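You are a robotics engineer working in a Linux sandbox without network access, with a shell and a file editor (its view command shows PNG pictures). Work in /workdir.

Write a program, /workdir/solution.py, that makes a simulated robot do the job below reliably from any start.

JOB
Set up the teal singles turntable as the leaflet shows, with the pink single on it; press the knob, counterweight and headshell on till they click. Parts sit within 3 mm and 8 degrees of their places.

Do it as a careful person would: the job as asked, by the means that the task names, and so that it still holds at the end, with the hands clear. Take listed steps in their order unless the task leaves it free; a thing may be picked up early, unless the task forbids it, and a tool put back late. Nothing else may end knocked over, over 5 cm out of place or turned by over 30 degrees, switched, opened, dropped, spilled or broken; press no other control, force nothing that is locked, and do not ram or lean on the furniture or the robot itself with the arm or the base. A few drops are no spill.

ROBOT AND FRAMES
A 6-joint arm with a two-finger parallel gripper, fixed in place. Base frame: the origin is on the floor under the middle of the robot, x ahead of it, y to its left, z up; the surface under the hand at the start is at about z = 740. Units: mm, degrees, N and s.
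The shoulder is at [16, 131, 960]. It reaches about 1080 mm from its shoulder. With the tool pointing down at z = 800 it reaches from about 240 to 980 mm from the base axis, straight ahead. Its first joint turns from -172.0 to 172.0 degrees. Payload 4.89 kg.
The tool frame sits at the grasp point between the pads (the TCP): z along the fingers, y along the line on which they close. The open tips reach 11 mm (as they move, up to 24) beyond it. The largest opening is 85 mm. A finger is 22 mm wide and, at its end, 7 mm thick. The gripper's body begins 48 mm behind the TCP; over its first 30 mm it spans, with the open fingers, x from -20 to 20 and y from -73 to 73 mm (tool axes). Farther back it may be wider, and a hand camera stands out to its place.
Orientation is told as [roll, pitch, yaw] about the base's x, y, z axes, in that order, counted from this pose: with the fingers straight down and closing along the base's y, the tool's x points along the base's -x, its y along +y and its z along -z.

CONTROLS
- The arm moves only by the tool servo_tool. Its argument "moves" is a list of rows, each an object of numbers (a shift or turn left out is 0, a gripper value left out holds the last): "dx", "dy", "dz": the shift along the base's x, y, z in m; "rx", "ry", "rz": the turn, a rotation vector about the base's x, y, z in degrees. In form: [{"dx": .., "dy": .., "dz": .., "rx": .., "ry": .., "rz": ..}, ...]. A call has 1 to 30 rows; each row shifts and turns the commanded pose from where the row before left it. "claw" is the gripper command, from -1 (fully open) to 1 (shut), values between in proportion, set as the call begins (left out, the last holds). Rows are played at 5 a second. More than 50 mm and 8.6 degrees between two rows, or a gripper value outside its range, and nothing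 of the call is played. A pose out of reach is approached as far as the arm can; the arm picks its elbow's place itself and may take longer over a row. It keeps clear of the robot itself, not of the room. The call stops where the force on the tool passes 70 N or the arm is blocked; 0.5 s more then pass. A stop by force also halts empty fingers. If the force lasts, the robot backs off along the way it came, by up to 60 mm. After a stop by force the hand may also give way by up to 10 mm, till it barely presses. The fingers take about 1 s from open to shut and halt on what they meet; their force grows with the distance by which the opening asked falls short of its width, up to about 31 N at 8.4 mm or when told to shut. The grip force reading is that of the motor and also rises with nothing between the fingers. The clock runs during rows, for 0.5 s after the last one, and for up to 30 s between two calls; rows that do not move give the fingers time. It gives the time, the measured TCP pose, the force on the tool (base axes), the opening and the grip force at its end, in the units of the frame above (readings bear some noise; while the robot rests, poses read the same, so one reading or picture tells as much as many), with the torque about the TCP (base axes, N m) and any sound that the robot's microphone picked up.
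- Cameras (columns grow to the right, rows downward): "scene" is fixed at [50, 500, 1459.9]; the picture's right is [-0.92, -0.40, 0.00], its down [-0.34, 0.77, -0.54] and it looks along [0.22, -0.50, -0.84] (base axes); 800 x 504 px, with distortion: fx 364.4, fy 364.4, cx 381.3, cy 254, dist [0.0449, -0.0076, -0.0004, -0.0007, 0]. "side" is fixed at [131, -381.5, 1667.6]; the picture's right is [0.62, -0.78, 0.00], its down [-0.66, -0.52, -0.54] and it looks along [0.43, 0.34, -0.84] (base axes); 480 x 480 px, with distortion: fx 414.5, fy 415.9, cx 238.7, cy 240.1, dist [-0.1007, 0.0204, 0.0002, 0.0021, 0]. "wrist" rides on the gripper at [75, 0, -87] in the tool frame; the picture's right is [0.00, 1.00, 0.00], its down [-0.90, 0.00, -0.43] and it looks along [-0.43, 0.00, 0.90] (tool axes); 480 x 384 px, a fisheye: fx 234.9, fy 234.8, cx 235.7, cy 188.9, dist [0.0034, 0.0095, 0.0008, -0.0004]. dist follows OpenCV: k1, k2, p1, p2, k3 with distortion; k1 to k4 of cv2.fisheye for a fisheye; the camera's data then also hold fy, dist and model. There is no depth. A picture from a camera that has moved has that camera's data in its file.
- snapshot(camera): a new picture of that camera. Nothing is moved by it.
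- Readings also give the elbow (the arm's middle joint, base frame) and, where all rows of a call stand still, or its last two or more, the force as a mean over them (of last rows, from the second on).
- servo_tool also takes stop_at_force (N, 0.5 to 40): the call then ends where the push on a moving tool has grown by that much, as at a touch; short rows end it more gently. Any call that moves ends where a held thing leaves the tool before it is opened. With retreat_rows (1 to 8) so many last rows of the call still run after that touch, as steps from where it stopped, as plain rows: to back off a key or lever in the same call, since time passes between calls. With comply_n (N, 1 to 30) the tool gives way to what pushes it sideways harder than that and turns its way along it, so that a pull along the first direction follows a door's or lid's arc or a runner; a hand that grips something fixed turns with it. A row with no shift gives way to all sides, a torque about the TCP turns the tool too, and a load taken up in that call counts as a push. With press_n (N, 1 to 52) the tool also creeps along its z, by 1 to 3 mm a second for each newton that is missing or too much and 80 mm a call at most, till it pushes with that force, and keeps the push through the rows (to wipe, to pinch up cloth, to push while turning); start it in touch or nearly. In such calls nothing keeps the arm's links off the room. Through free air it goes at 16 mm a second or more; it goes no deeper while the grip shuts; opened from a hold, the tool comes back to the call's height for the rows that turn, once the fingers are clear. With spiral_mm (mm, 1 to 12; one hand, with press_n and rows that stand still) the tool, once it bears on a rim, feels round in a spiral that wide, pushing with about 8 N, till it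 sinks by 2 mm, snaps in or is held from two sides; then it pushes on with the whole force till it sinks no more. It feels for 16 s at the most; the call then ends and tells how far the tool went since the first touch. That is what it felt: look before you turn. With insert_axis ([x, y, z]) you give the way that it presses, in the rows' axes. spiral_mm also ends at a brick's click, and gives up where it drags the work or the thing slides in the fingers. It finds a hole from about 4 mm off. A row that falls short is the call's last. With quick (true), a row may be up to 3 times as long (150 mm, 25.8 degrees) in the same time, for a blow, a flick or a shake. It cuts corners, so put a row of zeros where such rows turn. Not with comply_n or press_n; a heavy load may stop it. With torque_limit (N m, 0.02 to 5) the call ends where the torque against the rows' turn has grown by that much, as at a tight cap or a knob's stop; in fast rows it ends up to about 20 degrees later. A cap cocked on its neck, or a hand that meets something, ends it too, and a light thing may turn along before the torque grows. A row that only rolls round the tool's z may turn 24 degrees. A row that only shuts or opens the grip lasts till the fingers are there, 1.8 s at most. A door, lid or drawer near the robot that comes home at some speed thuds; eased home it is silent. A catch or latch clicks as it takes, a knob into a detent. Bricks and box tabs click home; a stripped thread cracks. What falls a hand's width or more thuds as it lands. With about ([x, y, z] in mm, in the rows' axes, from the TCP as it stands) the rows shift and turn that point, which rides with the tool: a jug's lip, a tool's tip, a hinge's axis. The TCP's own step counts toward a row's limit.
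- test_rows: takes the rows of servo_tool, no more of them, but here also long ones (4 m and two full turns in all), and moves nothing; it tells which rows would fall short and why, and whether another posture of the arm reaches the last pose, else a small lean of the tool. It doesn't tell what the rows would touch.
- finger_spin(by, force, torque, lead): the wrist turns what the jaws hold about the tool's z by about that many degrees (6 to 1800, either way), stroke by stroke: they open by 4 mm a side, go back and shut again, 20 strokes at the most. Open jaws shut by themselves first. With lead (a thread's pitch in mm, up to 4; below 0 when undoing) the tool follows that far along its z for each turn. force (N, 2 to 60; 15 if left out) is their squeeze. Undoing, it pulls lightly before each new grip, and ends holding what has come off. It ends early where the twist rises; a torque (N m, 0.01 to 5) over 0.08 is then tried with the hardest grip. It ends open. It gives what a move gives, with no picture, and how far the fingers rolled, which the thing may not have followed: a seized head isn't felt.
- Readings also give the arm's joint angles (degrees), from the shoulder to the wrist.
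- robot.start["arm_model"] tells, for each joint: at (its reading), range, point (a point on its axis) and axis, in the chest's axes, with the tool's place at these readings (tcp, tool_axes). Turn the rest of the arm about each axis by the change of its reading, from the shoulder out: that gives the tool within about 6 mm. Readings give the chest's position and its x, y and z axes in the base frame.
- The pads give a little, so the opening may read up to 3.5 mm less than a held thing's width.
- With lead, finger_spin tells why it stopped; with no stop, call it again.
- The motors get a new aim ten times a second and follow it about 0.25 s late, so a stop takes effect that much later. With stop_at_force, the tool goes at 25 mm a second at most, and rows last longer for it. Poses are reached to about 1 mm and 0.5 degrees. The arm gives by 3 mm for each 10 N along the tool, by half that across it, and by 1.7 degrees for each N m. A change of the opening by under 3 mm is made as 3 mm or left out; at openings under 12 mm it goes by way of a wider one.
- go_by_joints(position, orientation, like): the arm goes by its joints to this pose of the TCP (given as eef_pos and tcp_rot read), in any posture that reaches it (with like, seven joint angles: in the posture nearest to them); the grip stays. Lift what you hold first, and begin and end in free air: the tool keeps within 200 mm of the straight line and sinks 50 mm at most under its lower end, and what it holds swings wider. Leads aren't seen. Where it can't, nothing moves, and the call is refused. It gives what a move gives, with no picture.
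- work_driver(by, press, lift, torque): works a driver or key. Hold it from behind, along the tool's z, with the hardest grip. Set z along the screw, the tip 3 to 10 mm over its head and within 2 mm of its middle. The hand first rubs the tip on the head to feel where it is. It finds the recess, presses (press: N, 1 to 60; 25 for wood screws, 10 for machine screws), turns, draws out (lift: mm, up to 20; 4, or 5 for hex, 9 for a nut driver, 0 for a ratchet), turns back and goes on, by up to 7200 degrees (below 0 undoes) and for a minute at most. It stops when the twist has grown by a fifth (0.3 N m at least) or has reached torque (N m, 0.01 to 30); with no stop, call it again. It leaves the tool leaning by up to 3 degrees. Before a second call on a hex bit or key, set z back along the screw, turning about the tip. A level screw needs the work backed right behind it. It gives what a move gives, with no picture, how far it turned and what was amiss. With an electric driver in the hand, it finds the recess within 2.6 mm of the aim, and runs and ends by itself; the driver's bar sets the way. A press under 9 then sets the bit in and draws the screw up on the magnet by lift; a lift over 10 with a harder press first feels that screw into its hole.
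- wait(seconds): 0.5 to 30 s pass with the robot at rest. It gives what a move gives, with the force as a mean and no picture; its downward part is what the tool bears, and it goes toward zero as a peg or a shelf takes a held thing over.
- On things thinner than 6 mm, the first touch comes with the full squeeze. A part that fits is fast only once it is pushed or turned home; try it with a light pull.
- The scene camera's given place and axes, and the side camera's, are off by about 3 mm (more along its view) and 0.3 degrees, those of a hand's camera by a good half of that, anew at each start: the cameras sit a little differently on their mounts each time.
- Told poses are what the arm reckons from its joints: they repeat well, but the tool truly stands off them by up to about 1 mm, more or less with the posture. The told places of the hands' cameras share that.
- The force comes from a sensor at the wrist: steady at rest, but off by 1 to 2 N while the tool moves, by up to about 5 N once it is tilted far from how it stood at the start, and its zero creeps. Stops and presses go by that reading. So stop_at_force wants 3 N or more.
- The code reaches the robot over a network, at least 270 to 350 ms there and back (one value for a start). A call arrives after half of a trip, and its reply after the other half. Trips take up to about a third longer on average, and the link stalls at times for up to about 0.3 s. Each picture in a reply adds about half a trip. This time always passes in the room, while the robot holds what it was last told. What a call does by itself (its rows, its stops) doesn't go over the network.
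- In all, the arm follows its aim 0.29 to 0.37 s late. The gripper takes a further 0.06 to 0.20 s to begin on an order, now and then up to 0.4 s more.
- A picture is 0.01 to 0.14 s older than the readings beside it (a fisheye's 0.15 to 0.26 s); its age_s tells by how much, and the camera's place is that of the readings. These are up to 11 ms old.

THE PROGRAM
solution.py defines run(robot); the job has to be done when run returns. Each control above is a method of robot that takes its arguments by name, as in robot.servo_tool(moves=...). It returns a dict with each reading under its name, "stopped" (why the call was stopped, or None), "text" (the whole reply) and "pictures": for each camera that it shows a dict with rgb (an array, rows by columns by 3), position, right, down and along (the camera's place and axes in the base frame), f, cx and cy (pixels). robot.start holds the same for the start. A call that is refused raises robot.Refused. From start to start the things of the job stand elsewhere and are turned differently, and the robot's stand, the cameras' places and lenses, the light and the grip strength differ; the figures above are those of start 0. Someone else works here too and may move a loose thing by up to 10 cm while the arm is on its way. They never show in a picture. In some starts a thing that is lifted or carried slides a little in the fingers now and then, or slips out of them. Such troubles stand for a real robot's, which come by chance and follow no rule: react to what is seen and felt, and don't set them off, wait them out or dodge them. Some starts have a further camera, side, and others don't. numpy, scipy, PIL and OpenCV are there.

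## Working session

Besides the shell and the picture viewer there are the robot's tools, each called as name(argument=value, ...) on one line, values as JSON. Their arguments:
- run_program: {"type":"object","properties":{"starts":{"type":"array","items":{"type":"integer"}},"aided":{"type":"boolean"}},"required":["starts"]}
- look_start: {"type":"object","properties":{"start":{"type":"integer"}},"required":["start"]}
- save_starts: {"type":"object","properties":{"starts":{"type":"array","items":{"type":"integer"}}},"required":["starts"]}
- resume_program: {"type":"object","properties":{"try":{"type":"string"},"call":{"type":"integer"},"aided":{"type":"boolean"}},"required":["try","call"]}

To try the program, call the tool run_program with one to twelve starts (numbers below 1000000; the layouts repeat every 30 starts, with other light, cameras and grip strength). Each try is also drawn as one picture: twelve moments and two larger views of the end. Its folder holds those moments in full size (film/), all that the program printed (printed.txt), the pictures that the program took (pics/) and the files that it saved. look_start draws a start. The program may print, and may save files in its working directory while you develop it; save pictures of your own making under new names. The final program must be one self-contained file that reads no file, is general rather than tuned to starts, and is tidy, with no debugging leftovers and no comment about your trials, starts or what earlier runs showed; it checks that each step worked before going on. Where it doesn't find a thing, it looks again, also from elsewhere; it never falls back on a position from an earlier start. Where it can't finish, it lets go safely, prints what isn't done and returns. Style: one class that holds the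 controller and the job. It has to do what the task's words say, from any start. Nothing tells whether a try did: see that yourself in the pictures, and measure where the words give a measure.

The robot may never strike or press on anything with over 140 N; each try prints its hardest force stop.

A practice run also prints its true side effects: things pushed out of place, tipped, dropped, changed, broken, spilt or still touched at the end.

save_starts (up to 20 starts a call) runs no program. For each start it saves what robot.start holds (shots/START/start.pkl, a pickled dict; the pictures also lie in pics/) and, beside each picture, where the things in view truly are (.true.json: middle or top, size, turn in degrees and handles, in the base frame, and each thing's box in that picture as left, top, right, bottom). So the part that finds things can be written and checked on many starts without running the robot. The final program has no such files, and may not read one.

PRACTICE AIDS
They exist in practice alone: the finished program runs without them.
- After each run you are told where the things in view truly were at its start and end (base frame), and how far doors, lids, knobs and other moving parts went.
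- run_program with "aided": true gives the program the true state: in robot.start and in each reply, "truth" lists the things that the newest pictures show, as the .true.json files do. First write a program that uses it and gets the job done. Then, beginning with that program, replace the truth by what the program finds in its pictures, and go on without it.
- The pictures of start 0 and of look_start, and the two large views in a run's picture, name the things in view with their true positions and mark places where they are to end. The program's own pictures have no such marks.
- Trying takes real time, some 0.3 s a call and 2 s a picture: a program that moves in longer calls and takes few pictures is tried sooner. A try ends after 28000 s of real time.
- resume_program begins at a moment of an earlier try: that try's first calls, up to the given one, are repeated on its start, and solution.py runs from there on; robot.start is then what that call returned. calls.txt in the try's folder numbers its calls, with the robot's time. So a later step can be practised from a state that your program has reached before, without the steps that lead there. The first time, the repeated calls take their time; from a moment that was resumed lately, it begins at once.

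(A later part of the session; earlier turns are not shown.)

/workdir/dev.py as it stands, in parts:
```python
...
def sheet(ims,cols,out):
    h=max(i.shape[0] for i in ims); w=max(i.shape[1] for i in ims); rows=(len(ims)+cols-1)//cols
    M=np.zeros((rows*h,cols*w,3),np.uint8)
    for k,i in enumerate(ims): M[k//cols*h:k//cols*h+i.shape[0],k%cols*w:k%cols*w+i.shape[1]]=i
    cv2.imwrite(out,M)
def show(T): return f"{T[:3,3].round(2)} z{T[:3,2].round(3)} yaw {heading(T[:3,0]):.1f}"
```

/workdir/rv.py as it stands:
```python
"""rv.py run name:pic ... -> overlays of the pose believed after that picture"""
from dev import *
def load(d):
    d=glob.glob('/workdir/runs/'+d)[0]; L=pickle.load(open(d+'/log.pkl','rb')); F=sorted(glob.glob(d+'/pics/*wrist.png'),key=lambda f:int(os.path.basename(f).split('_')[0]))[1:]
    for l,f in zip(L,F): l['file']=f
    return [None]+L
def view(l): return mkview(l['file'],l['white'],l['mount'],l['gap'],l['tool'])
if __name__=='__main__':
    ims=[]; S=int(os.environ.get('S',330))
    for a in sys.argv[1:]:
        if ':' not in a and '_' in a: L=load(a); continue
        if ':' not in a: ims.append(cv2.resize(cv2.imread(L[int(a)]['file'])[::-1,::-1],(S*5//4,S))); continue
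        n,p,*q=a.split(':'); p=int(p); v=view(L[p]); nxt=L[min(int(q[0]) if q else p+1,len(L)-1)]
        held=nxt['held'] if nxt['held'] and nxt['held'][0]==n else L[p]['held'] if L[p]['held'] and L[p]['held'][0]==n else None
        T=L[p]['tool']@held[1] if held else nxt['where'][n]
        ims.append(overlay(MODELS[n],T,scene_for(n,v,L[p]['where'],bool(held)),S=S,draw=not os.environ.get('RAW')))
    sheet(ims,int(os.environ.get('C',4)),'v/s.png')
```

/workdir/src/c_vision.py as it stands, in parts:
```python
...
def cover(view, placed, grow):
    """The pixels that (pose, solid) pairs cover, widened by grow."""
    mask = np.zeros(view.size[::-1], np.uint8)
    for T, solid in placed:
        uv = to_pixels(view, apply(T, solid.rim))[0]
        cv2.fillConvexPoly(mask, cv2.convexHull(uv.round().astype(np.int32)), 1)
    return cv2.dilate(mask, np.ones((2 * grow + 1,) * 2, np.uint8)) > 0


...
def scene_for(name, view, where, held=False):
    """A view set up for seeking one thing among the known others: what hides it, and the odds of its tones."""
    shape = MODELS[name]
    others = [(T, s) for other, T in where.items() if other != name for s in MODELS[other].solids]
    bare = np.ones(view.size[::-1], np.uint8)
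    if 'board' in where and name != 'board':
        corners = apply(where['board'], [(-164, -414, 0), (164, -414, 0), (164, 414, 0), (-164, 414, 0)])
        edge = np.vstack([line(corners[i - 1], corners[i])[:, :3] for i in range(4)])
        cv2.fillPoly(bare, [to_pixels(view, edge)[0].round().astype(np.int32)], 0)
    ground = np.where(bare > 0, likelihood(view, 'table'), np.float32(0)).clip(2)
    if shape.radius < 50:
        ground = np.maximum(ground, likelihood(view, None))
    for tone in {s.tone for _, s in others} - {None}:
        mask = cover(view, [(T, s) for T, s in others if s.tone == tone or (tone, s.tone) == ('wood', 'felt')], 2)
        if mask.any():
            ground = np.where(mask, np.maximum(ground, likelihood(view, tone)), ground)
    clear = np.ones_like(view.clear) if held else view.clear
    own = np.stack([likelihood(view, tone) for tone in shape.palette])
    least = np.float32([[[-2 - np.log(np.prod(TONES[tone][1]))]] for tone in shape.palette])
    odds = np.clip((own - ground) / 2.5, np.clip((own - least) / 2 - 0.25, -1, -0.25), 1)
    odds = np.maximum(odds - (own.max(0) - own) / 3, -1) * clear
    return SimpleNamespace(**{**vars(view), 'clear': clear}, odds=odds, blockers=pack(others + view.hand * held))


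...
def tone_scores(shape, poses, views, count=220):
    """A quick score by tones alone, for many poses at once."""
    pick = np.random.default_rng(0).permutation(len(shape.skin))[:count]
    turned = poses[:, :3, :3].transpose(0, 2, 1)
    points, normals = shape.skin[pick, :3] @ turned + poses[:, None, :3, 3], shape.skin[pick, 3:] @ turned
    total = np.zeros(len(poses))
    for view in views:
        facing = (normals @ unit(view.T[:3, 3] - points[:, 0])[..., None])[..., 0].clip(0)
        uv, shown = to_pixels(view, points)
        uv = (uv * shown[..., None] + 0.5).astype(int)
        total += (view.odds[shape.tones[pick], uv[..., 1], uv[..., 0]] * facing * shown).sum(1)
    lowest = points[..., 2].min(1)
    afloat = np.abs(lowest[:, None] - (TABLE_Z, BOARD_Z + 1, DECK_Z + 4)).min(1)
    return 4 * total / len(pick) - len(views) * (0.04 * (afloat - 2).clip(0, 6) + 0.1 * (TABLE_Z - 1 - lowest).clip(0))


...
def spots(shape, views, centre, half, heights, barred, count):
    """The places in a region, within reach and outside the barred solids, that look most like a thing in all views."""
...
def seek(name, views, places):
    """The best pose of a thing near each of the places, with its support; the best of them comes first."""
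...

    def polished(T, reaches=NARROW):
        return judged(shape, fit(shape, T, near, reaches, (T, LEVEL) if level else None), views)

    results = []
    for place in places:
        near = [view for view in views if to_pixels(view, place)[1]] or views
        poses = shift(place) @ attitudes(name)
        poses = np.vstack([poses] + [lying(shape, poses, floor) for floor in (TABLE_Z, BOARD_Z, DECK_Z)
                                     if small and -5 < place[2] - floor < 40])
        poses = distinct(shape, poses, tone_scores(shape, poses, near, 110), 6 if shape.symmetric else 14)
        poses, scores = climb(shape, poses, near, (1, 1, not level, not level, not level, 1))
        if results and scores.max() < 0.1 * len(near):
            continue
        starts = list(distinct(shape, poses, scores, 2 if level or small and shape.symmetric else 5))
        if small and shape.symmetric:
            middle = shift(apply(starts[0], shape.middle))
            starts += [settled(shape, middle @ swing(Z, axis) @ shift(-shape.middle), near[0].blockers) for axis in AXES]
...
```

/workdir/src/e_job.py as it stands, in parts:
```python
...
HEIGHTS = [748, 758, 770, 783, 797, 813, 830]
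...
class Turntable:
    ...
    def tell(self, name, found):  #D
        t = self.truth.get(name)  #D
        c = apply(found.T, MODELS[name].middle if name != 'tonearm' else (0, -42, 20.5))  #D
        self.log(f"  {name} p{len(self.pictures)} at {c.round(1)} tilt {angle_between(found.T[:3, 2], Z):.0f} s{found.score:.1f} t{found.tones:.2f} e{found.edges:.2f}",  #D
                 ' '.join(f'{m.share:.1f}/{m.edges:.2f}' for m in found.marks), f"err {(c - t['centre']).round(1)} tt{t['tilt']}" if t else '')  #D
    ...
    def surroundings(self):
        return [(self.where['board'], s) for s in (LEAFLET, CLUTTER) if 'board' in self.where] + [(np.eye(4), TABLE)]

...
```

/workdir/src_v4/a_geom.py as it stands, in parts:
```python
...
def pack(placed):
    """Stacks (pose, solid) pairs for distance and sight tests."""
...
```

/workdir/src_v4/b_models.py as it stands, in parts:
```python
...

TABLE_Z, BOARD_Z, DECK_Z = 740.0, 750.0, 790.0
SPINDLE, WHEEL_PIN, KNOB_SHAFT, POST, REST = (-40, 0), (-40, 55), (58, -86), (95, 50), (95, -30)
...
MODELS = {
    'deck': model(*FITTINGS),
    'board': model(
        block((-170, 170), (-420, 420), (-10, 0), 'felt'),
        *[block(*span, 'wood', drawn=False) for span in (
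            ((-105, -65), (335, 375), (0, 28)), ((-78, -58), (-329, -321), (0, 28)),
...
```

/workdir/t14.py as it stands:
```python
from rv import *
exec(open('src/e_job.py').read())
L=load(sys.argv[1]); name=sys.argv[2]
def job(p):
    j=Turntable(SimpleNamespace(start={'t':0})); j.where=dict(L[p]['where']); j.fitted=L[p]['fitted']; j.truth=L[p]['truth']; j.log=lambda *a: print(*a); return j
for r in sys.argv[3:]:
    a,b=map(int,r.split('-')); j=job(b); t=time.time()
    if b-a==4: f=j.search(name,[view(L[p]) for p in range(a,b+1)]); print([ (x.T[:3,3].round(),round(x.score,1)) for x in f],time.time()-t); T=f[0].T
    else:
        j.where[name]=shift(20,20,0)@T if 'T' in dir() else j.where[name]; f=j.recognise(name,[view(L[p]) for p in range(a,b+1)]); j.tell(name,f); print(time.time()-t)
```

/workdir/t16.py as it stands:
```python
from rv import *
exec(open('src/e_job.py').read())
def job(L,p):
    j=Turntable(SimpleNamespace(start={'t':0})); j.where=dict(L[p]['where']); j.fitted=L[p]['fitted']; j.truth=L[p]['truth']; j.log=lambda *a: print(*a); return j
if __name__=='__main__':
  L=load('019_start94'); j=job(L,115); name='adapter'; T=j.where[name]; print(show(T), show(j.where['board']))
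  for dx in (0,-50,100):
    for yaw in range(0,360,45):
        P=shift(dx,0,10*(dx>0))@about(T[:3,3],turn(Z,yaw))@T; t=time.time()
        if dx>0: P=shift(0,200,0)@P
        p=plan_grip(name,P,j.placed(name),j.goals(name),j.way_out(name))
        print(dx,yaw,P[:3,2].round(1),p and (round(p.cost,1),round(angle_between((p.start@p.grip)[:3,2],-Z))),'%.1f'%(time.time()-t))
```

View /workdir/v/s.png

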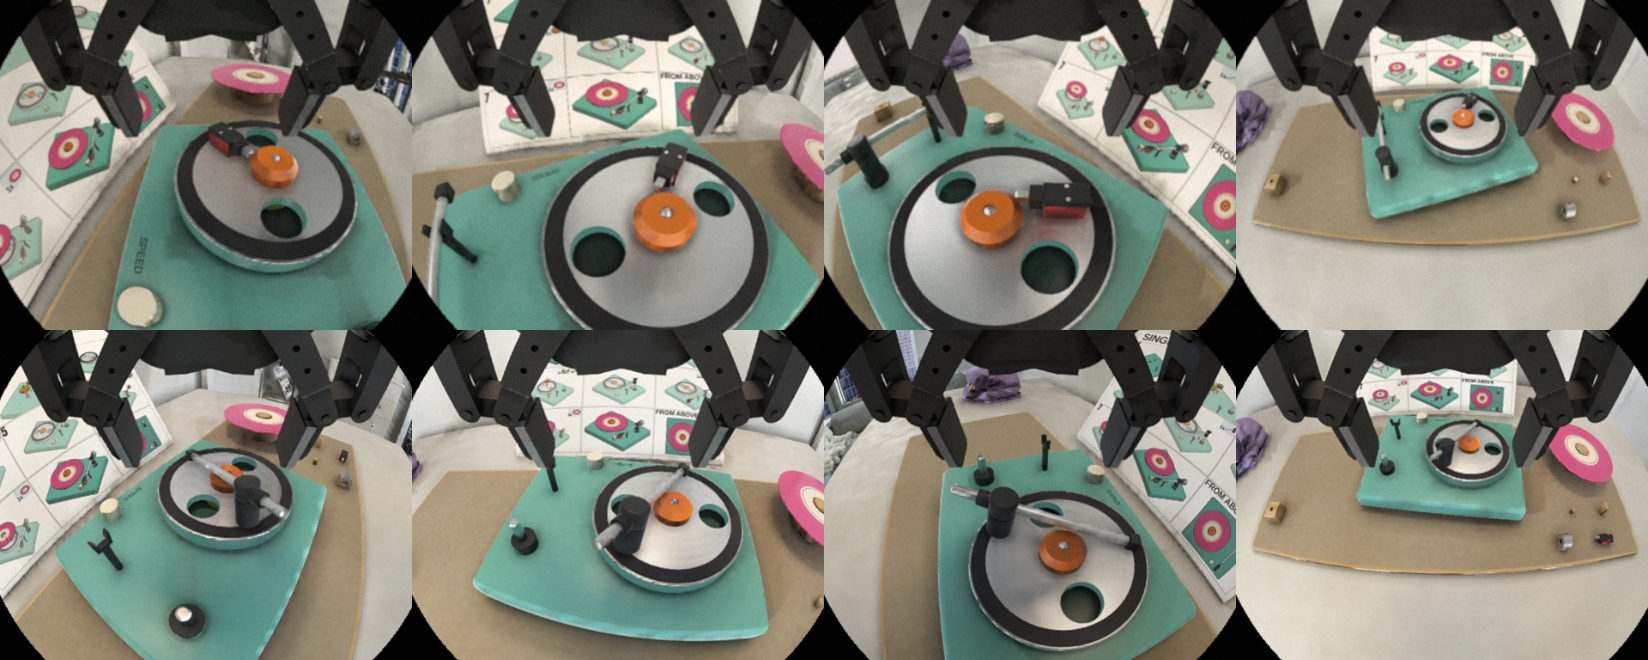

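```bash
cd /workdir && python - <<'E'
p='src/c_vision.py'; s=open(p).read()
s=s.replace("""        if mask.any():
            ground = np.where""","""        if tone == 'black' and 'platter' in where and name != 'platter':
            disc, *holes = ((where['platter'], s) for s in MODELS['platter'].solids[2:])
            mask &= ~cover(view, [disc], -2) | cover(view, holes, 2)
        if mask.any():
            ground = np.where""")
s=s.replace('''    """The pixels that (pose, solid) pairs cover, widened by grow."""''','''    """The pixels that (pose, solid) pairs cover, widened by grow or, below zero, narrowed."""''')
s=s.replace("""    return cv2.dilate(mask, np.ones((2 * grow + 1,) * 2, np.uint8)) > 0""","""    return (cv2.dilate if grow > 0 else cv2.erode)(mask, np.ones((2 * abs(grow) + 1,) * 2, np.uint8)) > 0""")
s=s.replace("(TABLE_Z, BOARD_Z + 1, DECK_Z + 4)).min(1)","(TABLE_Z, BOARD_Z + 1, DECK_Z + 4, PLATTER_Z + 1)).min(1)")
s=s.replace("for floor in (TABLE_Z, BOARD_Z, DECK_Z)\n","for floor in (TABLE_Z, BOARD_Z, DECK_Z, PLATTER_Z)\n")
open(p,'w').write(s)
p='src/b_models.py'; s=open(p).read()
s=s.replace("TABLE_Z, BOARD_Z, DECK_Z = 740.0, 750.0, 790.0","TABLE_Z, BOARD_Z, DECK_Z, PLATTER_Z = 740.0, 750.0, 790.0, 809.6")
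open(p,'w').write(s)
E
(python t14.py 020_start103 headshell 154-158 163-165 > v/a.txt 2>&1 &  python t14.py 020_start118 tonearm 129-133 138-140 > v/b.txt 2>&1; wait); cat v/a.txt v/b.txt
```

```text
  headshell p0 at [ 816.4 -137.8  819. ] tilt 0 s0.2 t-0.15 e0.30 1.0/0.34 0.0/0.10 1.0/0.29 0.6/0.30 0.3/0.41 err [0.4 1.2 1. ] tt90
[(array([ 804., -130.,  823.]), np.float64(0.2))] 3.5103936195373535
  headshell p0 at [ 816.6 -138.7  818.7] tilt 0 s0.8 t0.12 e0.34 1.0/0.37 1.0/0.39 1.0/0.35 err [0.6 0.3 0.7] tt90
2.0254788398742676
  tonearm p0 at [880.1  19.7 822.5] tilt 13 s1.8 t-0.07 e0.39 0.2/0.30 0.9/0.38 1.0/0.36 0.7/0.48 0.7/0.49 err [-0.9 -0.3  0.5] tt13
[(array([841.,  44., 812.]), np.float64(1.8))] 8.980283737182617
  tonearm p0 at [851.   85.7 866.3] tilt 114 s-1.2 t-0.78 e0.08 0.8/0.09 0.3/0.12 0.6/0.07 err [-30.   65.7  44.3] tt13
4.964279890060425
```

```bash
cd /workdir && cat > t23.py <<'E'
from t16 import *
ims=[]
for r,name,ps in (('020_start103','headshell',(163,164,165,156)),('020_start118','tonearm',(138,139,140,131))):
    L=load(r)
    for p in ps:
        sc=scene_for(name,view(L[p]),L[p]['where'])
        o=sc.odds[MODELS[name].telling].max(0)
        ims.append(cv2.resize(np.dstack([((o+1)*127).astype(np.uint8)]*3)[::-1,::-1],(412,330)))
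    if name=='tonearm':
        sc=[scene_for(name,view(L[p]),L[p]['where']) for p in ps[:3]]
        print(spots(MODELS[name],sc,np.array([860,60]),(120,120),HEIGHTS,pack([]),5), L[p]['truth'][name]['centre'])
sheet(ims,4,'v/s.png')
E
python t23.py
```

```text
[array([848,  63, 830]), array([860, 126, 770]), array([857,  99, 797]), array([863, 150, 748]), array([839, 168, 748])] [881.0, 20.0, 822.0]
```

View /workdir/v/s.png

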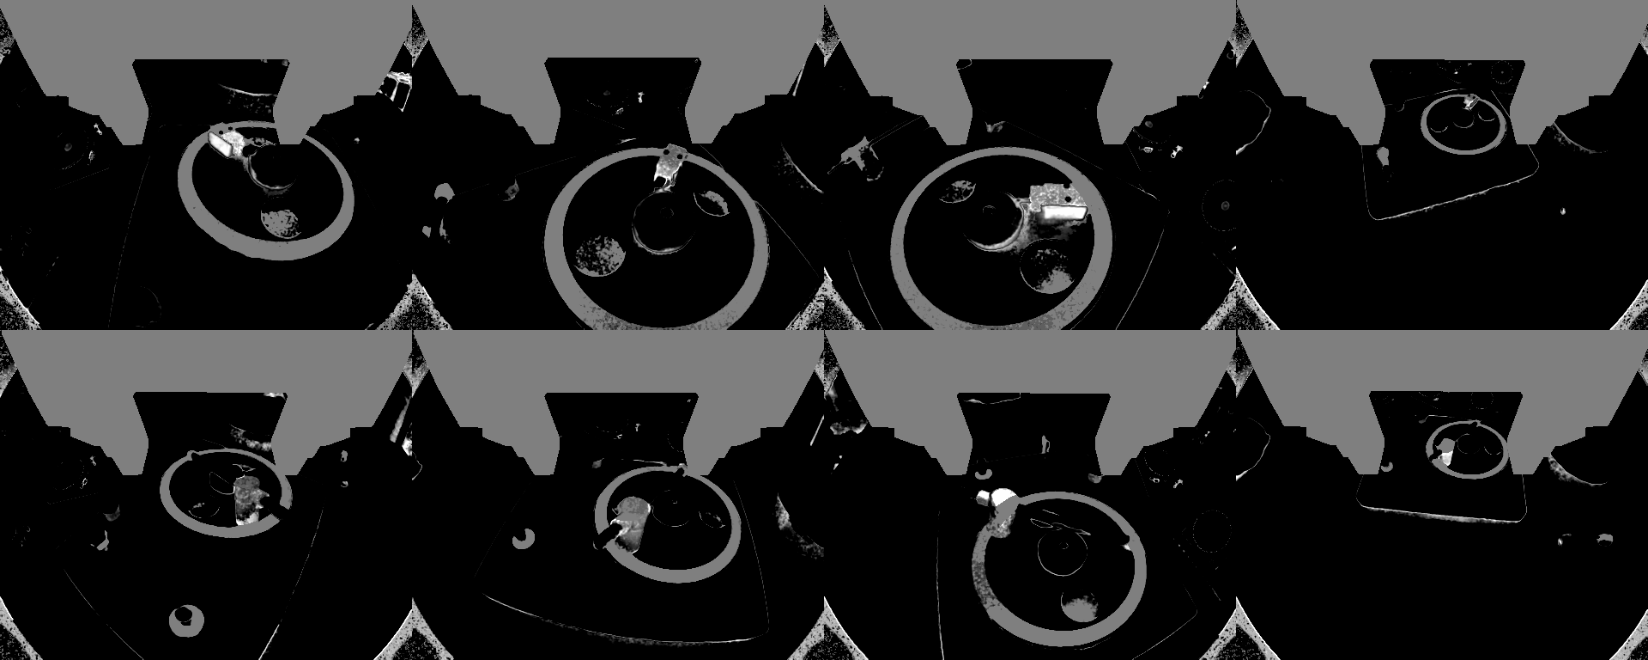

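```bash
cd /workdir && sed -i 's/shift(20,20,0)@T if/shift(*[float(os.environ.get("OFF",0))]*2,0)@T if/' t14.py && python t14.py 020_start118 tonearm 129-133 138-140; head -14 runs/020_start135/log.txt; python rv.py 020_start135 2 3 4 5 6 weight:4:7 weight:3:7 weight:5:7
```

```text
  tonearm p0 at [880.1  19.7 822.5] tilt 13 s1.8 t-0.07 e0.39 0.2/0.30 0.9/0.38 1.0/0.36 0.7/0.48 0.7/0.49 err [-0.9 -0.3  0.5] tt13
[(array([841.,  44., 812.]), np.float64(1.8))] 8.851935863494873
  tonearm p0 at [880.5  19.8 822.1] tilt 13 s1.6 t-0.15 e0.39 1.0/0.44 1.0/0.38 1.0/0.44 err [-0.5 -0.2  0.1] tt13
5.138404130935669
2   board p1 at [855.9  48.6 770. ] tilt 0 s0.3 t0.11 e0.31 1.0/0.37 
19   base p6 at [839.3  50.3 792.6] tilt 0 s3.3 t0.75 e0.39 0.8/0.39 0.9/0.40 0.9/0.46 0.8/0.44 0.7/0.32 err [-0.7  0.3 -1.4] tt0
19   single p6 at [ 920.6 -249.8  793.6] tilt 0 s3.2 t0.77 e0.72 0.4/0.77 0.9/0.79 0.6/0.78 0.6/0.75 0.0/0.00 err [-1.4  0.2 -2.4] tt0
19   platter p6 at [917.9 334.9 756.2] tilt 0 s2.1 t0.60 e0.45 0.0/0.00 1.0/0.47 0.7/0.51 1.0/0.49 0.4/0.43 err [-2.1 -0.1 -1.8] tt0
19 mount [ 0.02  0.33 -0.54] [-0.34  0.02 -0.02]
19   adapter p6 at [733.5 238.4 756. ] tilt 0 s4.4 t0.72 e0.55 0.0/0.00 0.9/0.54 1.0/0.58 1.0/0.62 1.0/0.56 err [ 0.5  0.4 -0. ] tt0
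19   hub p6 at [777.  505.5 761. ] tilt 135 s2.7 t0.46 e0.52 0.0/0.00 0.0/0.00 1.0/0.69 1.0/0.59 1.0/0.37 err [-0.   0.5 -0. ] tt136
19   tonearm p6 at [ 772.3 -386.3  748.8] tilt 90 s1.6 t0.18 e0.35 1.0/0.39 1.0/0.39 0.9/0.36 0.0/0.00 0.0/0.00 err [ 0.3 -0.3 -0.2] tt90
19   wheel p6 at [630.8 355.  744.9] tilt 0 s1.9 t0.19 e0.49 0.0/0.00 0.0/0.00 1.0/0.49 1.0/0.57 1.0/0.51 err [ 0.8  1.  -0.1] tt0
19   headshell p6 at [ 730.4 -253.7  758.2] tilt 0 s1.5 t0.44 e0.38 1.0/0.38 1.0/0.43 1.0/0.41 0.0/0.00 0.0/0.00 err [0.4 0.3 0.2] tt90
19   knob p6 at [ 674.9 -362.4  746.8] tilt 0 s2.9 t0.87 e0.49 1.0/0.54 1.0/0.55 1.0/0.48 0.0/0.00 0.0/0.00 err [ 0.9  0.6 -1.2] tt0
19   weight p6 at [1039.3   10.5  755.3] tilt 37 s1.4 t0.24 e0.36 0.9/0.45 0.0/0.00 1.0/0.45 0.0/0.00 1.0/0.27 err [307.3 165.5  -7.7] tt90
61 mount [-1.36 -0.84 -1.11] [-0.32  0.07 -0.05]
61   confirm base p10 by [-0.  0.  0.] [0. 0. 0.] e0.59 n1173
```

View /workdir/v/s.png

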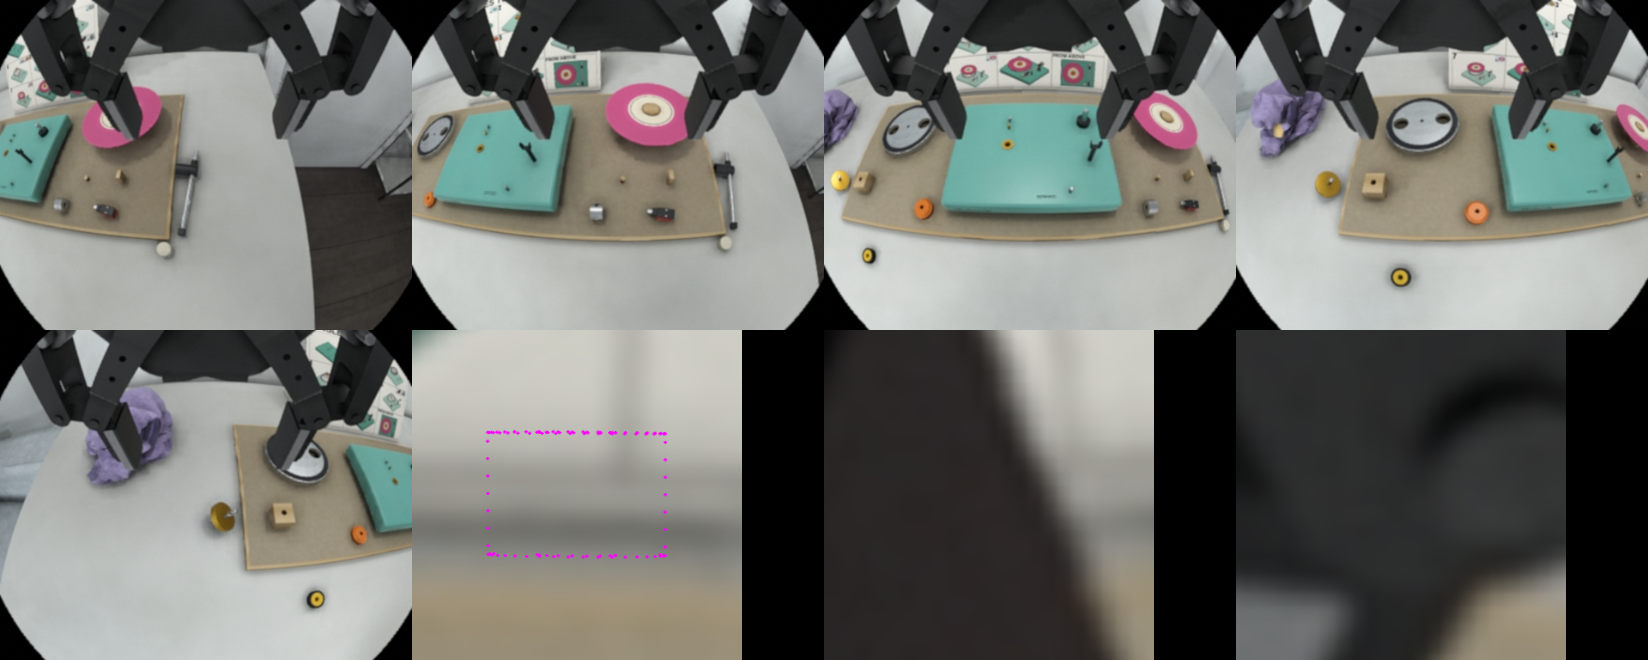

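```bash
cd /workdir && cat > t23.py <<'E'
from t16 import *
ims=[]
L=load('020_start135'); name='weight'
W=dict(L[7]['where']); del W[name]
sc=[scene_for(name,view({**L[p],'mount':L[7]['mount'],'white':L[7]['white']}),W) for p in range(2,7)]
for s in sc:
    o=s.odds[MODELS[name].telling].max(0)
    ims.append(cv2.resize(np.dstack([((o+1)*127).astype(np.uint8)]*3)[::-1,::-1],(480,384)))
j=job(L,7)
pl=spots(MODELS[name],sc,W['board'][:2,3]-(20,0),(350,530),HEIGHTS,pack(j.surroundings()),8); print(pl, L[7]['truth'][name]['centre'], show(W['board']))
for p in pl+[np.array(L[7]['truth'][name]['centre'])]:
    f=seek(name,sc,[p])[0]; j.tell(name,f)
sheet(ims,3,'v/s.png')
E
python t23.py
```

```text
[array([ 727.92, -155.86,  770.  ]), array([ 709.92, -113.86,  830.  ]), array([ 700.92, -164.86,  830.  ]), array([ 742.92, -179.86,  748.  ]), array([1039.92,   15.14,  748.  ]), array([955.92,  27.14, 813.  ]), array([994.92,   6.14, 783.  ]), array([1012.92,   30.14,  770.  ])] [732.0, -155.0, 763.0] [860.92  50.14 749.77] z[0. 0. 1.] yaw 0.0
  weight p0 at [ 732.9 -153.5  763.3] tilt 95 s0.8 t0.10 e0.31 1.0/0.29 1.0/0.45 1.0/0.29 0.8/0.24 0.0/0.00 err [0.9 1.5 0.3] tt90
  weight p0 at [ 711.7 -124.5  826.1] tilt 106 s-0.9 t-0.56 e0.18 1.0/0.32 1.0/0.03 1.0/0.21 0.0/0.00 0.0/0.00 err [-20.3  30.5  63.1] tt90
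  weight p0 at [ 712.7 -165.7  822.5] tilt 74 s-1.1 t-0.49 e0.14 1.0/0.14 1.0/0.24 1.0/0.06 0.0/0.00 0.0/0.00 err [-19.3 -10.7  59.5] tt90
  weight p0 at [ 733.9 -164.5  759.2] tilt 125 s-0.6 t-0.09 e0.16 1.0/0.13 1.0/0.10 1.0/0.29 0.6/0.16 0.0/0.00 err [ 1.9 -9.5 -3.8] tt90
  weight p0 at [1037.6   18.7  756.4] tilt 36 s1.3 t0.22 e0.39 0.7/0.48 0.0/0.00 1.0/0.47 0.0/0.00 1.0/0.31 err [305.6 173.7  -6.6] tt90
  weight p0 at [953.9  23.7 821.3] tilt 38 s0.9 t0.09 e0.31 1.0/0.38 0.0/0.00 1.0/0.28 0.0/0.00 1.0/0.33 err [221.9 178.7  58.3] tt90
  weight p0 at [1000.2    4.   784.7] tilt 37 s1.6 t0.17 e0.39 0.9/0.40 0.0/0.00 1.0/0.33 0.0/0.00 1.0/0.52 err [268.2 159.   21.7] tt90
  weight p0 at [1027.1   25.9  764. ] tilt 37 s1.3 t0.19 e0.37 0.9/0.35 0.0/0.00 1.0/0.47 0.0/0.00 1.0/0.35 err [295.1 180.9   1. ] tt90
  weight p0 at [ 733.  -153.3  762.5] tilt 94 s0.9 t0.09 e0.31 1.0/0.30 1.0/0.45 1.0/0.27 0.8/0.29 0.0/0.00 err [ 1.   1.7 -0.5] tt90
```

View /workdir/v/s.png

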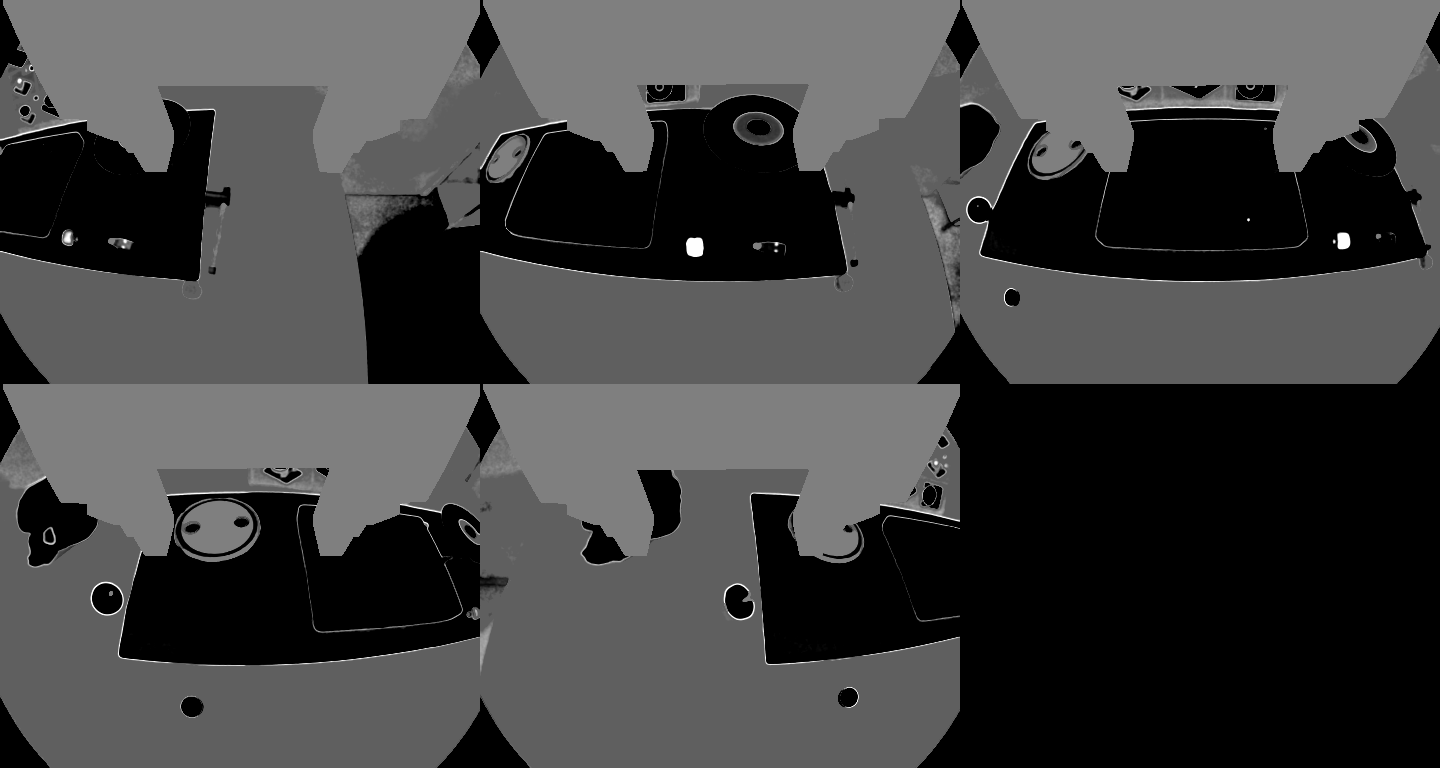

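```bash
cd /workdir && grep -n -E "weight|!!|SPILL|==" runs/020_start135/log.txt | cut -c1-170 | tail -42; grep -h -E " weight p6 " runs/01[5-9]*/log.txt runs/020*/log.txt | cut -c1-140
```

```text
55:417 == hub [-351.7 -221.2  -34. ] False
66:482 == hub [-0.  -0.2  0.7] True
68:492 == platter [-244.9   79.6  -44.7] False
72:510 SPILL platter 2 16 [921. 317. 772.]
73:512 !! spilled
77:566 == platter [-227.4   82.   -44.6] False
83:586 !! the platter slipped out of the fingers
86:642 == platter [-227.8   81.1  -44.5] False
97:698 == platter [ 0.2  0.1 -0.6] True
99:713 == knob [355.1 -79.3 -50.4] False
103:740 SPILL knob 14 20 [ 751. -110.  808.]
104:742 !! spilled
108:798 == knob [100.9  -3.  -39.9] False
125:876 == adapter [-147.9 -107.2  -60.4] False
129:901 SPILL adapter 2 14 [743. 226. 811.]
130:903 !! spilled
134:961 == adapter [-137.4  -97.   -60.2] False
145:1017 == adapter [ 0.5 -0.3 -0.4] True
147:1030 == tonearm [326.4 -74.3 -49.8] False
151:1060 SPILL tonearm 12 28 [ 840. -245.  824.]
152:1062 !! spilled
158:1127 == tonearm [210.2 -75.6 -40.2] False
169:1191 == tonearm [ 0.2 -0.2 -0.1] True
171:1202 == headshell [195.2 -45.2 -71.3] False
175:1225 SPILL headshell 17 24 [753. -96. 820.]
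176:1226 !! spilled
181:1285 == headshell [111.4 -10.2 -78.2] False
184:1316 !! the arm stopped in row 5: the force on the tool changed by as much as was asked; the commanded pose now lies on the row's line, as far along as the to
187:1372 == headshell [111.5 -10.1 -78.3] False
190:1408 !! the arm stopped in row 6: the force on the tool changed by as much as was asked; the commanded pose now lies on the row's line, as far along as the to
193:1463 == headshell [111.4 -10.  -78.5] False
196:1497 !! the arm stopped in row 5: the force on the tool changed by as much as was asked; the commanded pose now lies on the row's line, as far along as the to
199:1552 == headshell [111.5 -10.3 -78.3] False
202:1583 !! the arm stopped in row 6: the force on the tool changed by as much as was asked; the commanded pose now lies on the row's line, as far along as the to
205:1638 == headshell [111.2  -9.9 -78.3] False
208:1673 !! the arm stopped in row 5: the force on the tool changed by as much as was asked; the commanded pose now lies on the row's line, as far along as the to
211:1728 == headshell [111.4 -10.2 -78.3] False
214:1758 !! the arm stopped in row 6: the force on the tool changed by as much as was asked; the commanded pose now lies on the row's line, as far along as the to
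217:1813 == headshell [111.5 -10.1 -78.4] False
220:1844 !! the arm stopped in row 5: the force on the tool changed by as much as was asked; the commanded pose now lies on the row's line, as far along as the to
223:1900 == headshell [111.3 -10.1 -78.4] False
226:1930 !! the arm stopped in row 5: the force on the tool changed by as much as was asked; the commanded pose now lies on the row's line, as far along as the to
18   weight p6 at [ 731.8 -154.8  762.9] tilt 94 s1.5 t0.19 e0.36 1.0/0.33 1.0/0.54 1.0/0.33 0.7/0.31 0.0/0.00 err [-0.2  0.2 -0.1] tt90
18   weight p6 at [ 732.9 -154.1  762.3] tilt 94 s1.9 t0.22 e0.41 1.0/0.47 1.0/0.49 1.0/0.39 0.7/0.37 0.0/0.00 err [ 0.9  0.9 -0.7] tt90
18   weight p6 at [ 579.6 -107.6  762.4] tilt 95 s1.3 t0.38 e0.32 1.0/0.26 1.0/0.51 1.0/0.31 0.5/0.20 0.0/0.00 err [-0.4 -0.6 -0.6] tt90
18   weight p6 at [ 629.6 -205.   763.5] tilt 94 s1.4 t0.20 e0.36 0.0/0.00 0.6/0.34 1.0/0.34 1.0/0.45 1.0/0.37 err [-2.4  0.   0.5] tt90
18   weight p6 at [ 580.9 -253.7  762.9] tilt 86 s1.4 t0.22 e0.36 0.0/0.00 0.5/0.20 1.0/0.29 1.0/0.59 1.0/0.34 err [-1.1  1.3 -0.1] tt90
19   weight p6 at [ 681.2 -303.5  762.7] tilt 93 s0.8 t0.26 e0.28 0.0/0.00 0.5/0.12 0.7/0.28 0.7/0.42 0.8/0.32 err [-0.8  1.5 -0.3] tt90
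18   weight p6 at [ 680.2 -204.5  762.6] tilt 85 s1.5 t0.13 e0.40 0.0/0.00 0.5/0.41 1.0/0.32 1.0/0.58 1.0/0.37 err [-1.8  0.5 -0.4] tt90
19   weight p6 at [ 582.9 -154.8  763.2] tilt 86 s1.8 t0.19 e0.41 1.0/0.42 1.0/0.52 1.0/0.43 0.6/0.32 0.0/0.00 err [0.9 0.2 0.2] tt90
20   weight p6 at [ 578.4 -253.8  762.7] tilt 90 s1.0 t0.25 e0.29 0.0/0.00 0.7/0.21 1.0/0.30 1.0/0.35 1.0/0.33 err [ 3.4  0.2 -0.3] tt90
18   weight p6 at [ 632.2 -256.2  763. ] tilt 87 s1.7 t0.24 e0.41 0.0/0.00 0.3/0.22 1.0/0.35 1.0/0.57 1.0/0.43 err [ 0.2 -1.2 -0. ] tt90
19   weight p6 at [ 628.6 -304.9  763.5] tilt 95 s1.2 t0.28 e0.33 0.0/0.00 0.4/0.08 1.0/0.24 1.0/0.62 1.0/0.30 err [-3.4  0.1  0.5] tt90
20   weight p6 at [ 733.2 -205.5  763.3] tilt 95 s1.3 t0.21 e0.35 0.0/0.00 0.6/0.28 1.0/0.33 1.0/0.49 1.0/0.33 err [ 1.2 -0.5  0.3] tt90
18   weight p6 at [ 531.1 -155.4  763. ] tilt 86 s1.3 t0.16 e0.36 1.0/0.35 1.0/0.47 1.0/0.37 0.6/0.29 0.0/0.00 err [-0.9 -0.4  0. ] tt90
19   weight p6 at [ 680.8 -306.   763.6] tilt 94 s1.2 t0.23 e0.31 0.0/0.00 0.8/0.23 1.0/0.28 1.0/0.46 1.0/0.33 err [-1.2 -1.   0.6] tt90
17   weight p6 at [ 630.8 -104.   763.1] tilt 93 s0.8 t0.05 e0.32 1.0/0.40 1.0/0.33 1.0/0.30 0.6/0.31 0.0/0.00 err [-1.2  1.   0.1] tt90
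19   weight p6 at [ 580.3 -205.3  763.7] tilt 85 s1.5 t0.12 e0.39 0.0/0.00 0.6/0.35 1.0/0.43 1.0/0.49 1.0/0.36 err [-1.7 -0.3  0.7] tt90
18   weight p6 at [ 628.9 -260.3  766.1] tilt 115 s0.7 t0.20 e0.27 0.0/0.00 0.3/0.25 0.9/0.24 1.0/0.31 1.0/0.33 err [-3.1 -5.3  3.1] tt90
18   weight p6 at [ 719.1 -161.   763.4] tilt 85 s1.8 t0.32 e0.38 1.0/0.40 1.0/0.47 1.0/0.39 0.6/0.33 0.0/0.00 err [-1.9  0.   0.4] tt90
19   weight p6 at [ 629.6 -155.   763.6] tilt 94 s1.3 t0.17 e0.36 1.0/0.35 1.0/0.48 1.0/0.36 0.5/0.27 0.0/0.00 err [-2.4 -0.   0.6] tt90
19   weight p6 at [ 680.1 -205.   763.6] tilt 85 s1.2 t0.25 e0.32 0.0/0.00 0.6/0.28 1.0/0.27 1.0/0.52 1.0/0.28 err [-1.9 -0.   0.6] tt90
18   weight p6 at [ 630.  -304.7  762.3] tilt 87 s1.3 t0.26 e0.33 0.0/0.00 0.6/0.17 1.0/0.29 1.0/0.54 1.0/0.33 err [-2.   0.3 -0.7] tt90
19   weight p6 at [ 680.9 -306.   763.7] tilt 95 s1.3 t0.28 e0.32 0.0/0.00 0.7/0.23 1.0/0.26 1.0/0.45 1.0/0.38 err [-1.1 -1.   0.7] tt90
17   weight p6 at [ 630.5 -104.3  763.3] tilt 93 s1.0 t0.10 e0.33 1.0/0.37 1.0/0.39 1.0/0.34 0.6/0.26 0.0/0.00 err [-1.5  0.7  0.3] tt90
19   weight p6 at [ 580.6 -205.6  763.9] tilt 95 s1.4 t0.12 e0.37 0.0/0.00 0.6/0.34 1.0/0.37 1.0/0.49 1.0/0.35 err [-1.4 -0.6  0.9] tt90
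18   weight p6 at [ 630.5 -256.8  762.9] tilt 90 s1.8 t0.23 e0.40 0.0/0.00 0.7/0.27 1.0/0.41 1.0/0.51 1.0/0.45 err [-1.5 -1.8 -0.1] tt90
18   weight p6 at [ 718.7 -161.3  763.2] tilt 94 s1.8 t0.33 e0.38 1.0/0.40 1.0/0.52 1.0/0.36 0.6/0.28 0.0/0.00 err [-2.3 -0.3  0.2] tt90
19   weight p6 at [ 582.  -155.6  762.9] tilt 90 s1.2 t0.22 e0.33 1.0/0.33 1.0/0.38 1.0/0.34 0.6/0.33 0.0/0.00 err [-0.  -0.6 -0.1] tt90
19   weight p6 at [ 579.2 -156.2  763.3] tilt 86 s1.9 t0.28 e0.40 1.0/0.38 1.0/0.52 1.0/0.41 0.6/0.33 0.0/0.00 err [-2.8 -1.2  0.3] tt90
20   weight p6 at [ 634.7 -256.1  762.8] tilt 94 s1.6 t0.16 e0.39 0.0/0.00 0.7/0.27 1.0/0.37 1.0/0.52 1.0/0.45 err [ 2.7 -1.1 -0.2] tt90
19   weight p6 at [1039.3   10.5  755.3] tilt 37 s1.4 t0.24 e0.36 0.9/0.45 0.0/0.00 1.0/0.45 0.0/0.00 1.0/0.27 err [307.3 165.5  -7.7] tt90
19   weight p6 at [ 629.6 -154.7  763.5] tilt 94 s1.4 t0.20 e0.37 1.0/0.39 1.0/0.50 1.0/0.34 0.5/0.26 0.0/0.00 err [-2.4  0.3  0.5] tt90
19   weight p6 at [ 680.8 -205.2  763.4] tilt 86 s1.1 t0.24 e0.31 0.0/0.00 0.6/0.22 1.0/0.30 1.0/0.43 1.0/0.34 err [-1.2 -0.2  0.4] tt90
```

```bash
cd /workdir && awk '/SPILL headshell/{f=1} f' runs/020_start94/log.txt | grep -E "==|plan|put down|!!|headshell p.* at|gap|thud|missed" | cut -c1-150 | head -48
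```

```text
1127 !! spilled
1149   headshell p158 at [840.8 -86.2 759.4] tilt 111 s0.5 t0.13 e0.30 1.0/0.44 1.0/0.22 0.3/0.21 0.1/0.51 0.0/0.00 err [-2.2 -0.2  1.4] tt90
1183   headshell p165 at [841.9 -86.6 758.5] tilt 180 s1.6 t0.42 e0.50 0.5/0.63 1.0/0.49 1.0/0.55 err [-1.1 -0.6  0.5] tt90
1198   headshell p168 at [841.8 -86.7 758.6] tilt 179 s1.4 t0.24 e0.46 0.7/0.54 1.0/0.44 1.0/0.51 err [-1.2 -0.7  0.6] tt90
1198 == headshell [-258.2    1.6  -78.6] False
1198 plan headshell 1.0 w15.8 tilt 1
1230   gap 16.0 for 15.8 force [-0.1, -0.3, -0.3]
1232 put down headshell [ 760. -129.  754.] [ 0.01 -0.01 -1.  ]
1270   headshell p172 at [ 746.1 -130.4  758.3] tilt 180 s1.3 t0.15 e0.42 1.0/0.49 1.0/0.41 1.0/0.46 err [-0.9 -0.4  0.3] tt90
1270 == headshell [-299.5   99.3  -79.5] False
1270 plan headshell 7.4 w15.8 tilt 60
1319   gap 16.0 for 15.8 force [-6.3, -4.9, 10.4]
1321 put down headshell [ 756. -131.  769.] [ 0.88 -0.    0.47]
1388   headshell p176 at [ 719.5 -129.8  757.6] tilt 89 s1.9 t0.55 e0.43 1.0/0.47 1.0/0.46 1.0/0.43 err [-0.5 -0.8 -0.4] tt90
1388 == headshell [-297.7  125.3  -76.7] False
1388 plan headshell 9.3 w15.6 tilt 30
1447   gap 16.8 for 15.6 force [1.0, -0.2, 0.5]
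1449 put down headshell [ 751. -139.  769.] [ 0.44 -0.76  0.47]
1517   headshell p180 at [ 747.4 -115.7  757.9] tilt 89 s1.8 t0.44 e0.45 1.0/0.54 1.0/0.44 1.0/0.46 err [-0.6  0.3 -0.1] tt90
1517 == headshell [-296.7  102.   -76.2] False
1517 plan headshell 8.8 w15.6 tilt 30
1564   gap 17.2 for 15.6 force [-0.6, 0.1, 1.2]
1565 put down headshell [ 751. -139.  769.] [ 0.44 -0.76  0.47]
1629   headshell p184 at [ 743.9 -117.2  757.8] tilt 88 s1.9 t0.42 e0.45 1.0/0.59 1.0/0.44 1.0/0.43 err [-0.1 -0.2 -0.2] tt90
1629 == headshell [-299.5  108.2  -76.5] False
1629 plan headshell 7.9 w15.6 tilt 30
1676   gap 17.2 for 15.6 force [-0.7, -0.2, 0.9]
1678 put down headshell [ 751. -139.  769.] [ 0.44 -0.76  0.47]
1742   headshell p188 at [ 747.3 -119.   757.8] tilt 89 s1.8 t0.41 e0.45 1.0/0.53 1.0/0.42 1.0/0.51 err [-0.7  0.  -0.2] tt90
1742 == headshell [-299.4  101.7  -76.4] False
1742 plan headshell 8.2 w15.6 tilt 30
1790   gap 17.2 for 15.6 force [-0.5, 0.2, 1.1]
1792 put down headshell [ 751. -139.  769.] [ 0.44 -0.76  0.47]
1856   headshell p192 at [ 746.3 -116.   758. ] tilt 88 s2.0 t0.45 e0.47 1.0/0.57 1.0/0.49 1.0/0.46 err [-0.7  0.   0. ] tt90
1856 == headshell [-298.5  105.6  -76.1] False
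1856 plan headshell 8.0 w15.6 tilt 30
1903   gap 17.2 for 15.6 force [-0.9, 0.1, 1.1]
1905 put down headshell [ 751. -139.  769.] [ 0.44 -0.76  0.47]
1956 !! the headshell does not go into its place
1978   headshell p198 at [ 745.8 -116.3  757.6] tilt 88 s2.0 t0.24 e0.45 1.0/0.48 1.0/0.55 1.0/0.41 0.5/0.46 0.0/0.00 err [-0.2 -0.3 -0.4] tt90
2013   headshell p205 at [ 745.5 -116.1  757.7] tilt 89 s1.7 t0.33 e0.46 1.0/0.43 1.0/0.54 1.0/0.49 err [-0.5 -0.1 -0.3] tt90
2013 == headshell [-297.5  104.6  -76.6] False
2013 plan headshell 10.1 w15.6 tilt 30
2060   gap 17.2 for 15.6 force [-1.3, 0.2, 0.7]
2061 put down headshell [ 751. -139.  769.] [ 0.44 -0.76  0.47]
2125   headshell p209 at [ 750.1 -119.3  757.9] tilt 89 s1.8 t0.39 e0.46 1.0/0.51 1.0/0.45 1.0/0.51 err [-0.9 -0.3 -0.1] tt90
2125 == headshell [-300.5   99.5  -76.3] False
2125 plan headshell 8.2 w15.6 tilt 30
```

```bash
cd /workdir && awk '/SPILL tonearm/{f=1} f' runs/020_start120/log.txt | grep -E "==|plan|put down|!!|tonearm p.* at|gap|thud|missed" | cut -c1-150 | head -30
```

```text
856 !! spilled
878   tonearm p123 at [770.2  39.8 848.4] tilt 57 s-0.9 t-0.57 e0.15 0.7/0.24 0.0/0.07 1.0/0.14 0.0/0.00 0.7/0.13 err [10.2  8.8 36.4] tt86
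911   tonearm p130 at [759.4  31.1 811.9] tilt 86 s2.7 t0.27 e0.47 1.0/0.50 1.0/0.50 1.0/0.49 err [-0.6  0.1 -0.1] tt86
928   tonearm p133 at [759.4  31.4 812. ] tilt 86 s2.0 t0.07 e0.43 1.0/0.44 1.0/0.42 1.0/0.51 err [-0.6  0.4  0. ] tt86
928 == tonearm [ -7.6 -56.3  -0.7] False
928 plan tonearm 1.3 w21.0 tilt 14
968   gap 21.9 for 21.0 force [0.1, 0.8, -0.6]
970 put down tonearm [723. 317. 760.] [-0.87 -0.5   0.  ]
1024   tonearm p137 at [725.9 270.8 759. ] tilt 90 s3.5 t0.86 e0.44 1.0/0.43 1.0/0.49 1.0/0.50 err [-0.1 -0.2  0. ] tt90
1024 == tonearm [-113.8  228.5  -40.7] False
1024 plan tonearm 0.9 w21.0 tilt 3
1070   gap 21.9 for 21.0 force [0.4, 0.1, 0.0]
1071 put down tonearm [738. 332. 760.] [-0.87 -0.5   0.  ]
1113   tonearm p141 at [743.7 286.6 759.1] tilt 90 s3.5 t0.87 e0.44 1.0/0.42 1.0/0.49 1.0/0.48 err [-0.3 -0.4  0.1] tt90
1113 == tonearm [-97.6 245.7 -40.7] False
1113 plan tonearm 0.9 w21.0 tilt 3
1151   gap 21.9 for 21.0 force [0.6, 0.1, 0.7]
1152 put down tonearm [738. 332. 760.] [-0.87 -0.5   0.  ]
1192   tonearm p145 at [742.1 286.2 759. ] tilt 90 s3.5 t0.88 e0.44 1.0/0.44 1.0/0.47 1.0/0.49 err [ 0.1  0.2 -0. ] tt90
1192 == tonearm [-99.3 245.1 -40.8] False
1192 plan tonearm 0.9 w21.0 tilt 3
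1237   gap 21.9 for 21.0 force [0.8, -0.3, 0.1]
1239 put down tonearm [738. 332. 760.] [-0.87 -0.5   0.  ]
1285   tonearm p149 at [742.  286.7 759.1] tilt 90 s3.6 t0.88 e0.45 1.0/0.45 1.0/0.49 1.0/0.49 err [-0.  -0.3  0.1] tt90
1285 == tonearm [-99.3 245.7 -40.5] False
1285 plan tonearm 0.9 w21.0 tilt 3
1328   gap 21.9 for 21.0 force [0.9, 0.4, 0.6]
1329 put down tonearm [738. 332. 760.] [-0.87 -0.5   0.  ]
1369   tonearm p153 at [742.2 286.3 759.3] tilt 90 s3.5 t0.87 e0.44 1.0/0.43 1.0/0.48 1.0/0.49 err [0.2 0.3 0.3] tt90
1369 == tonearm [-99.1 245.3 -40.5] False
```

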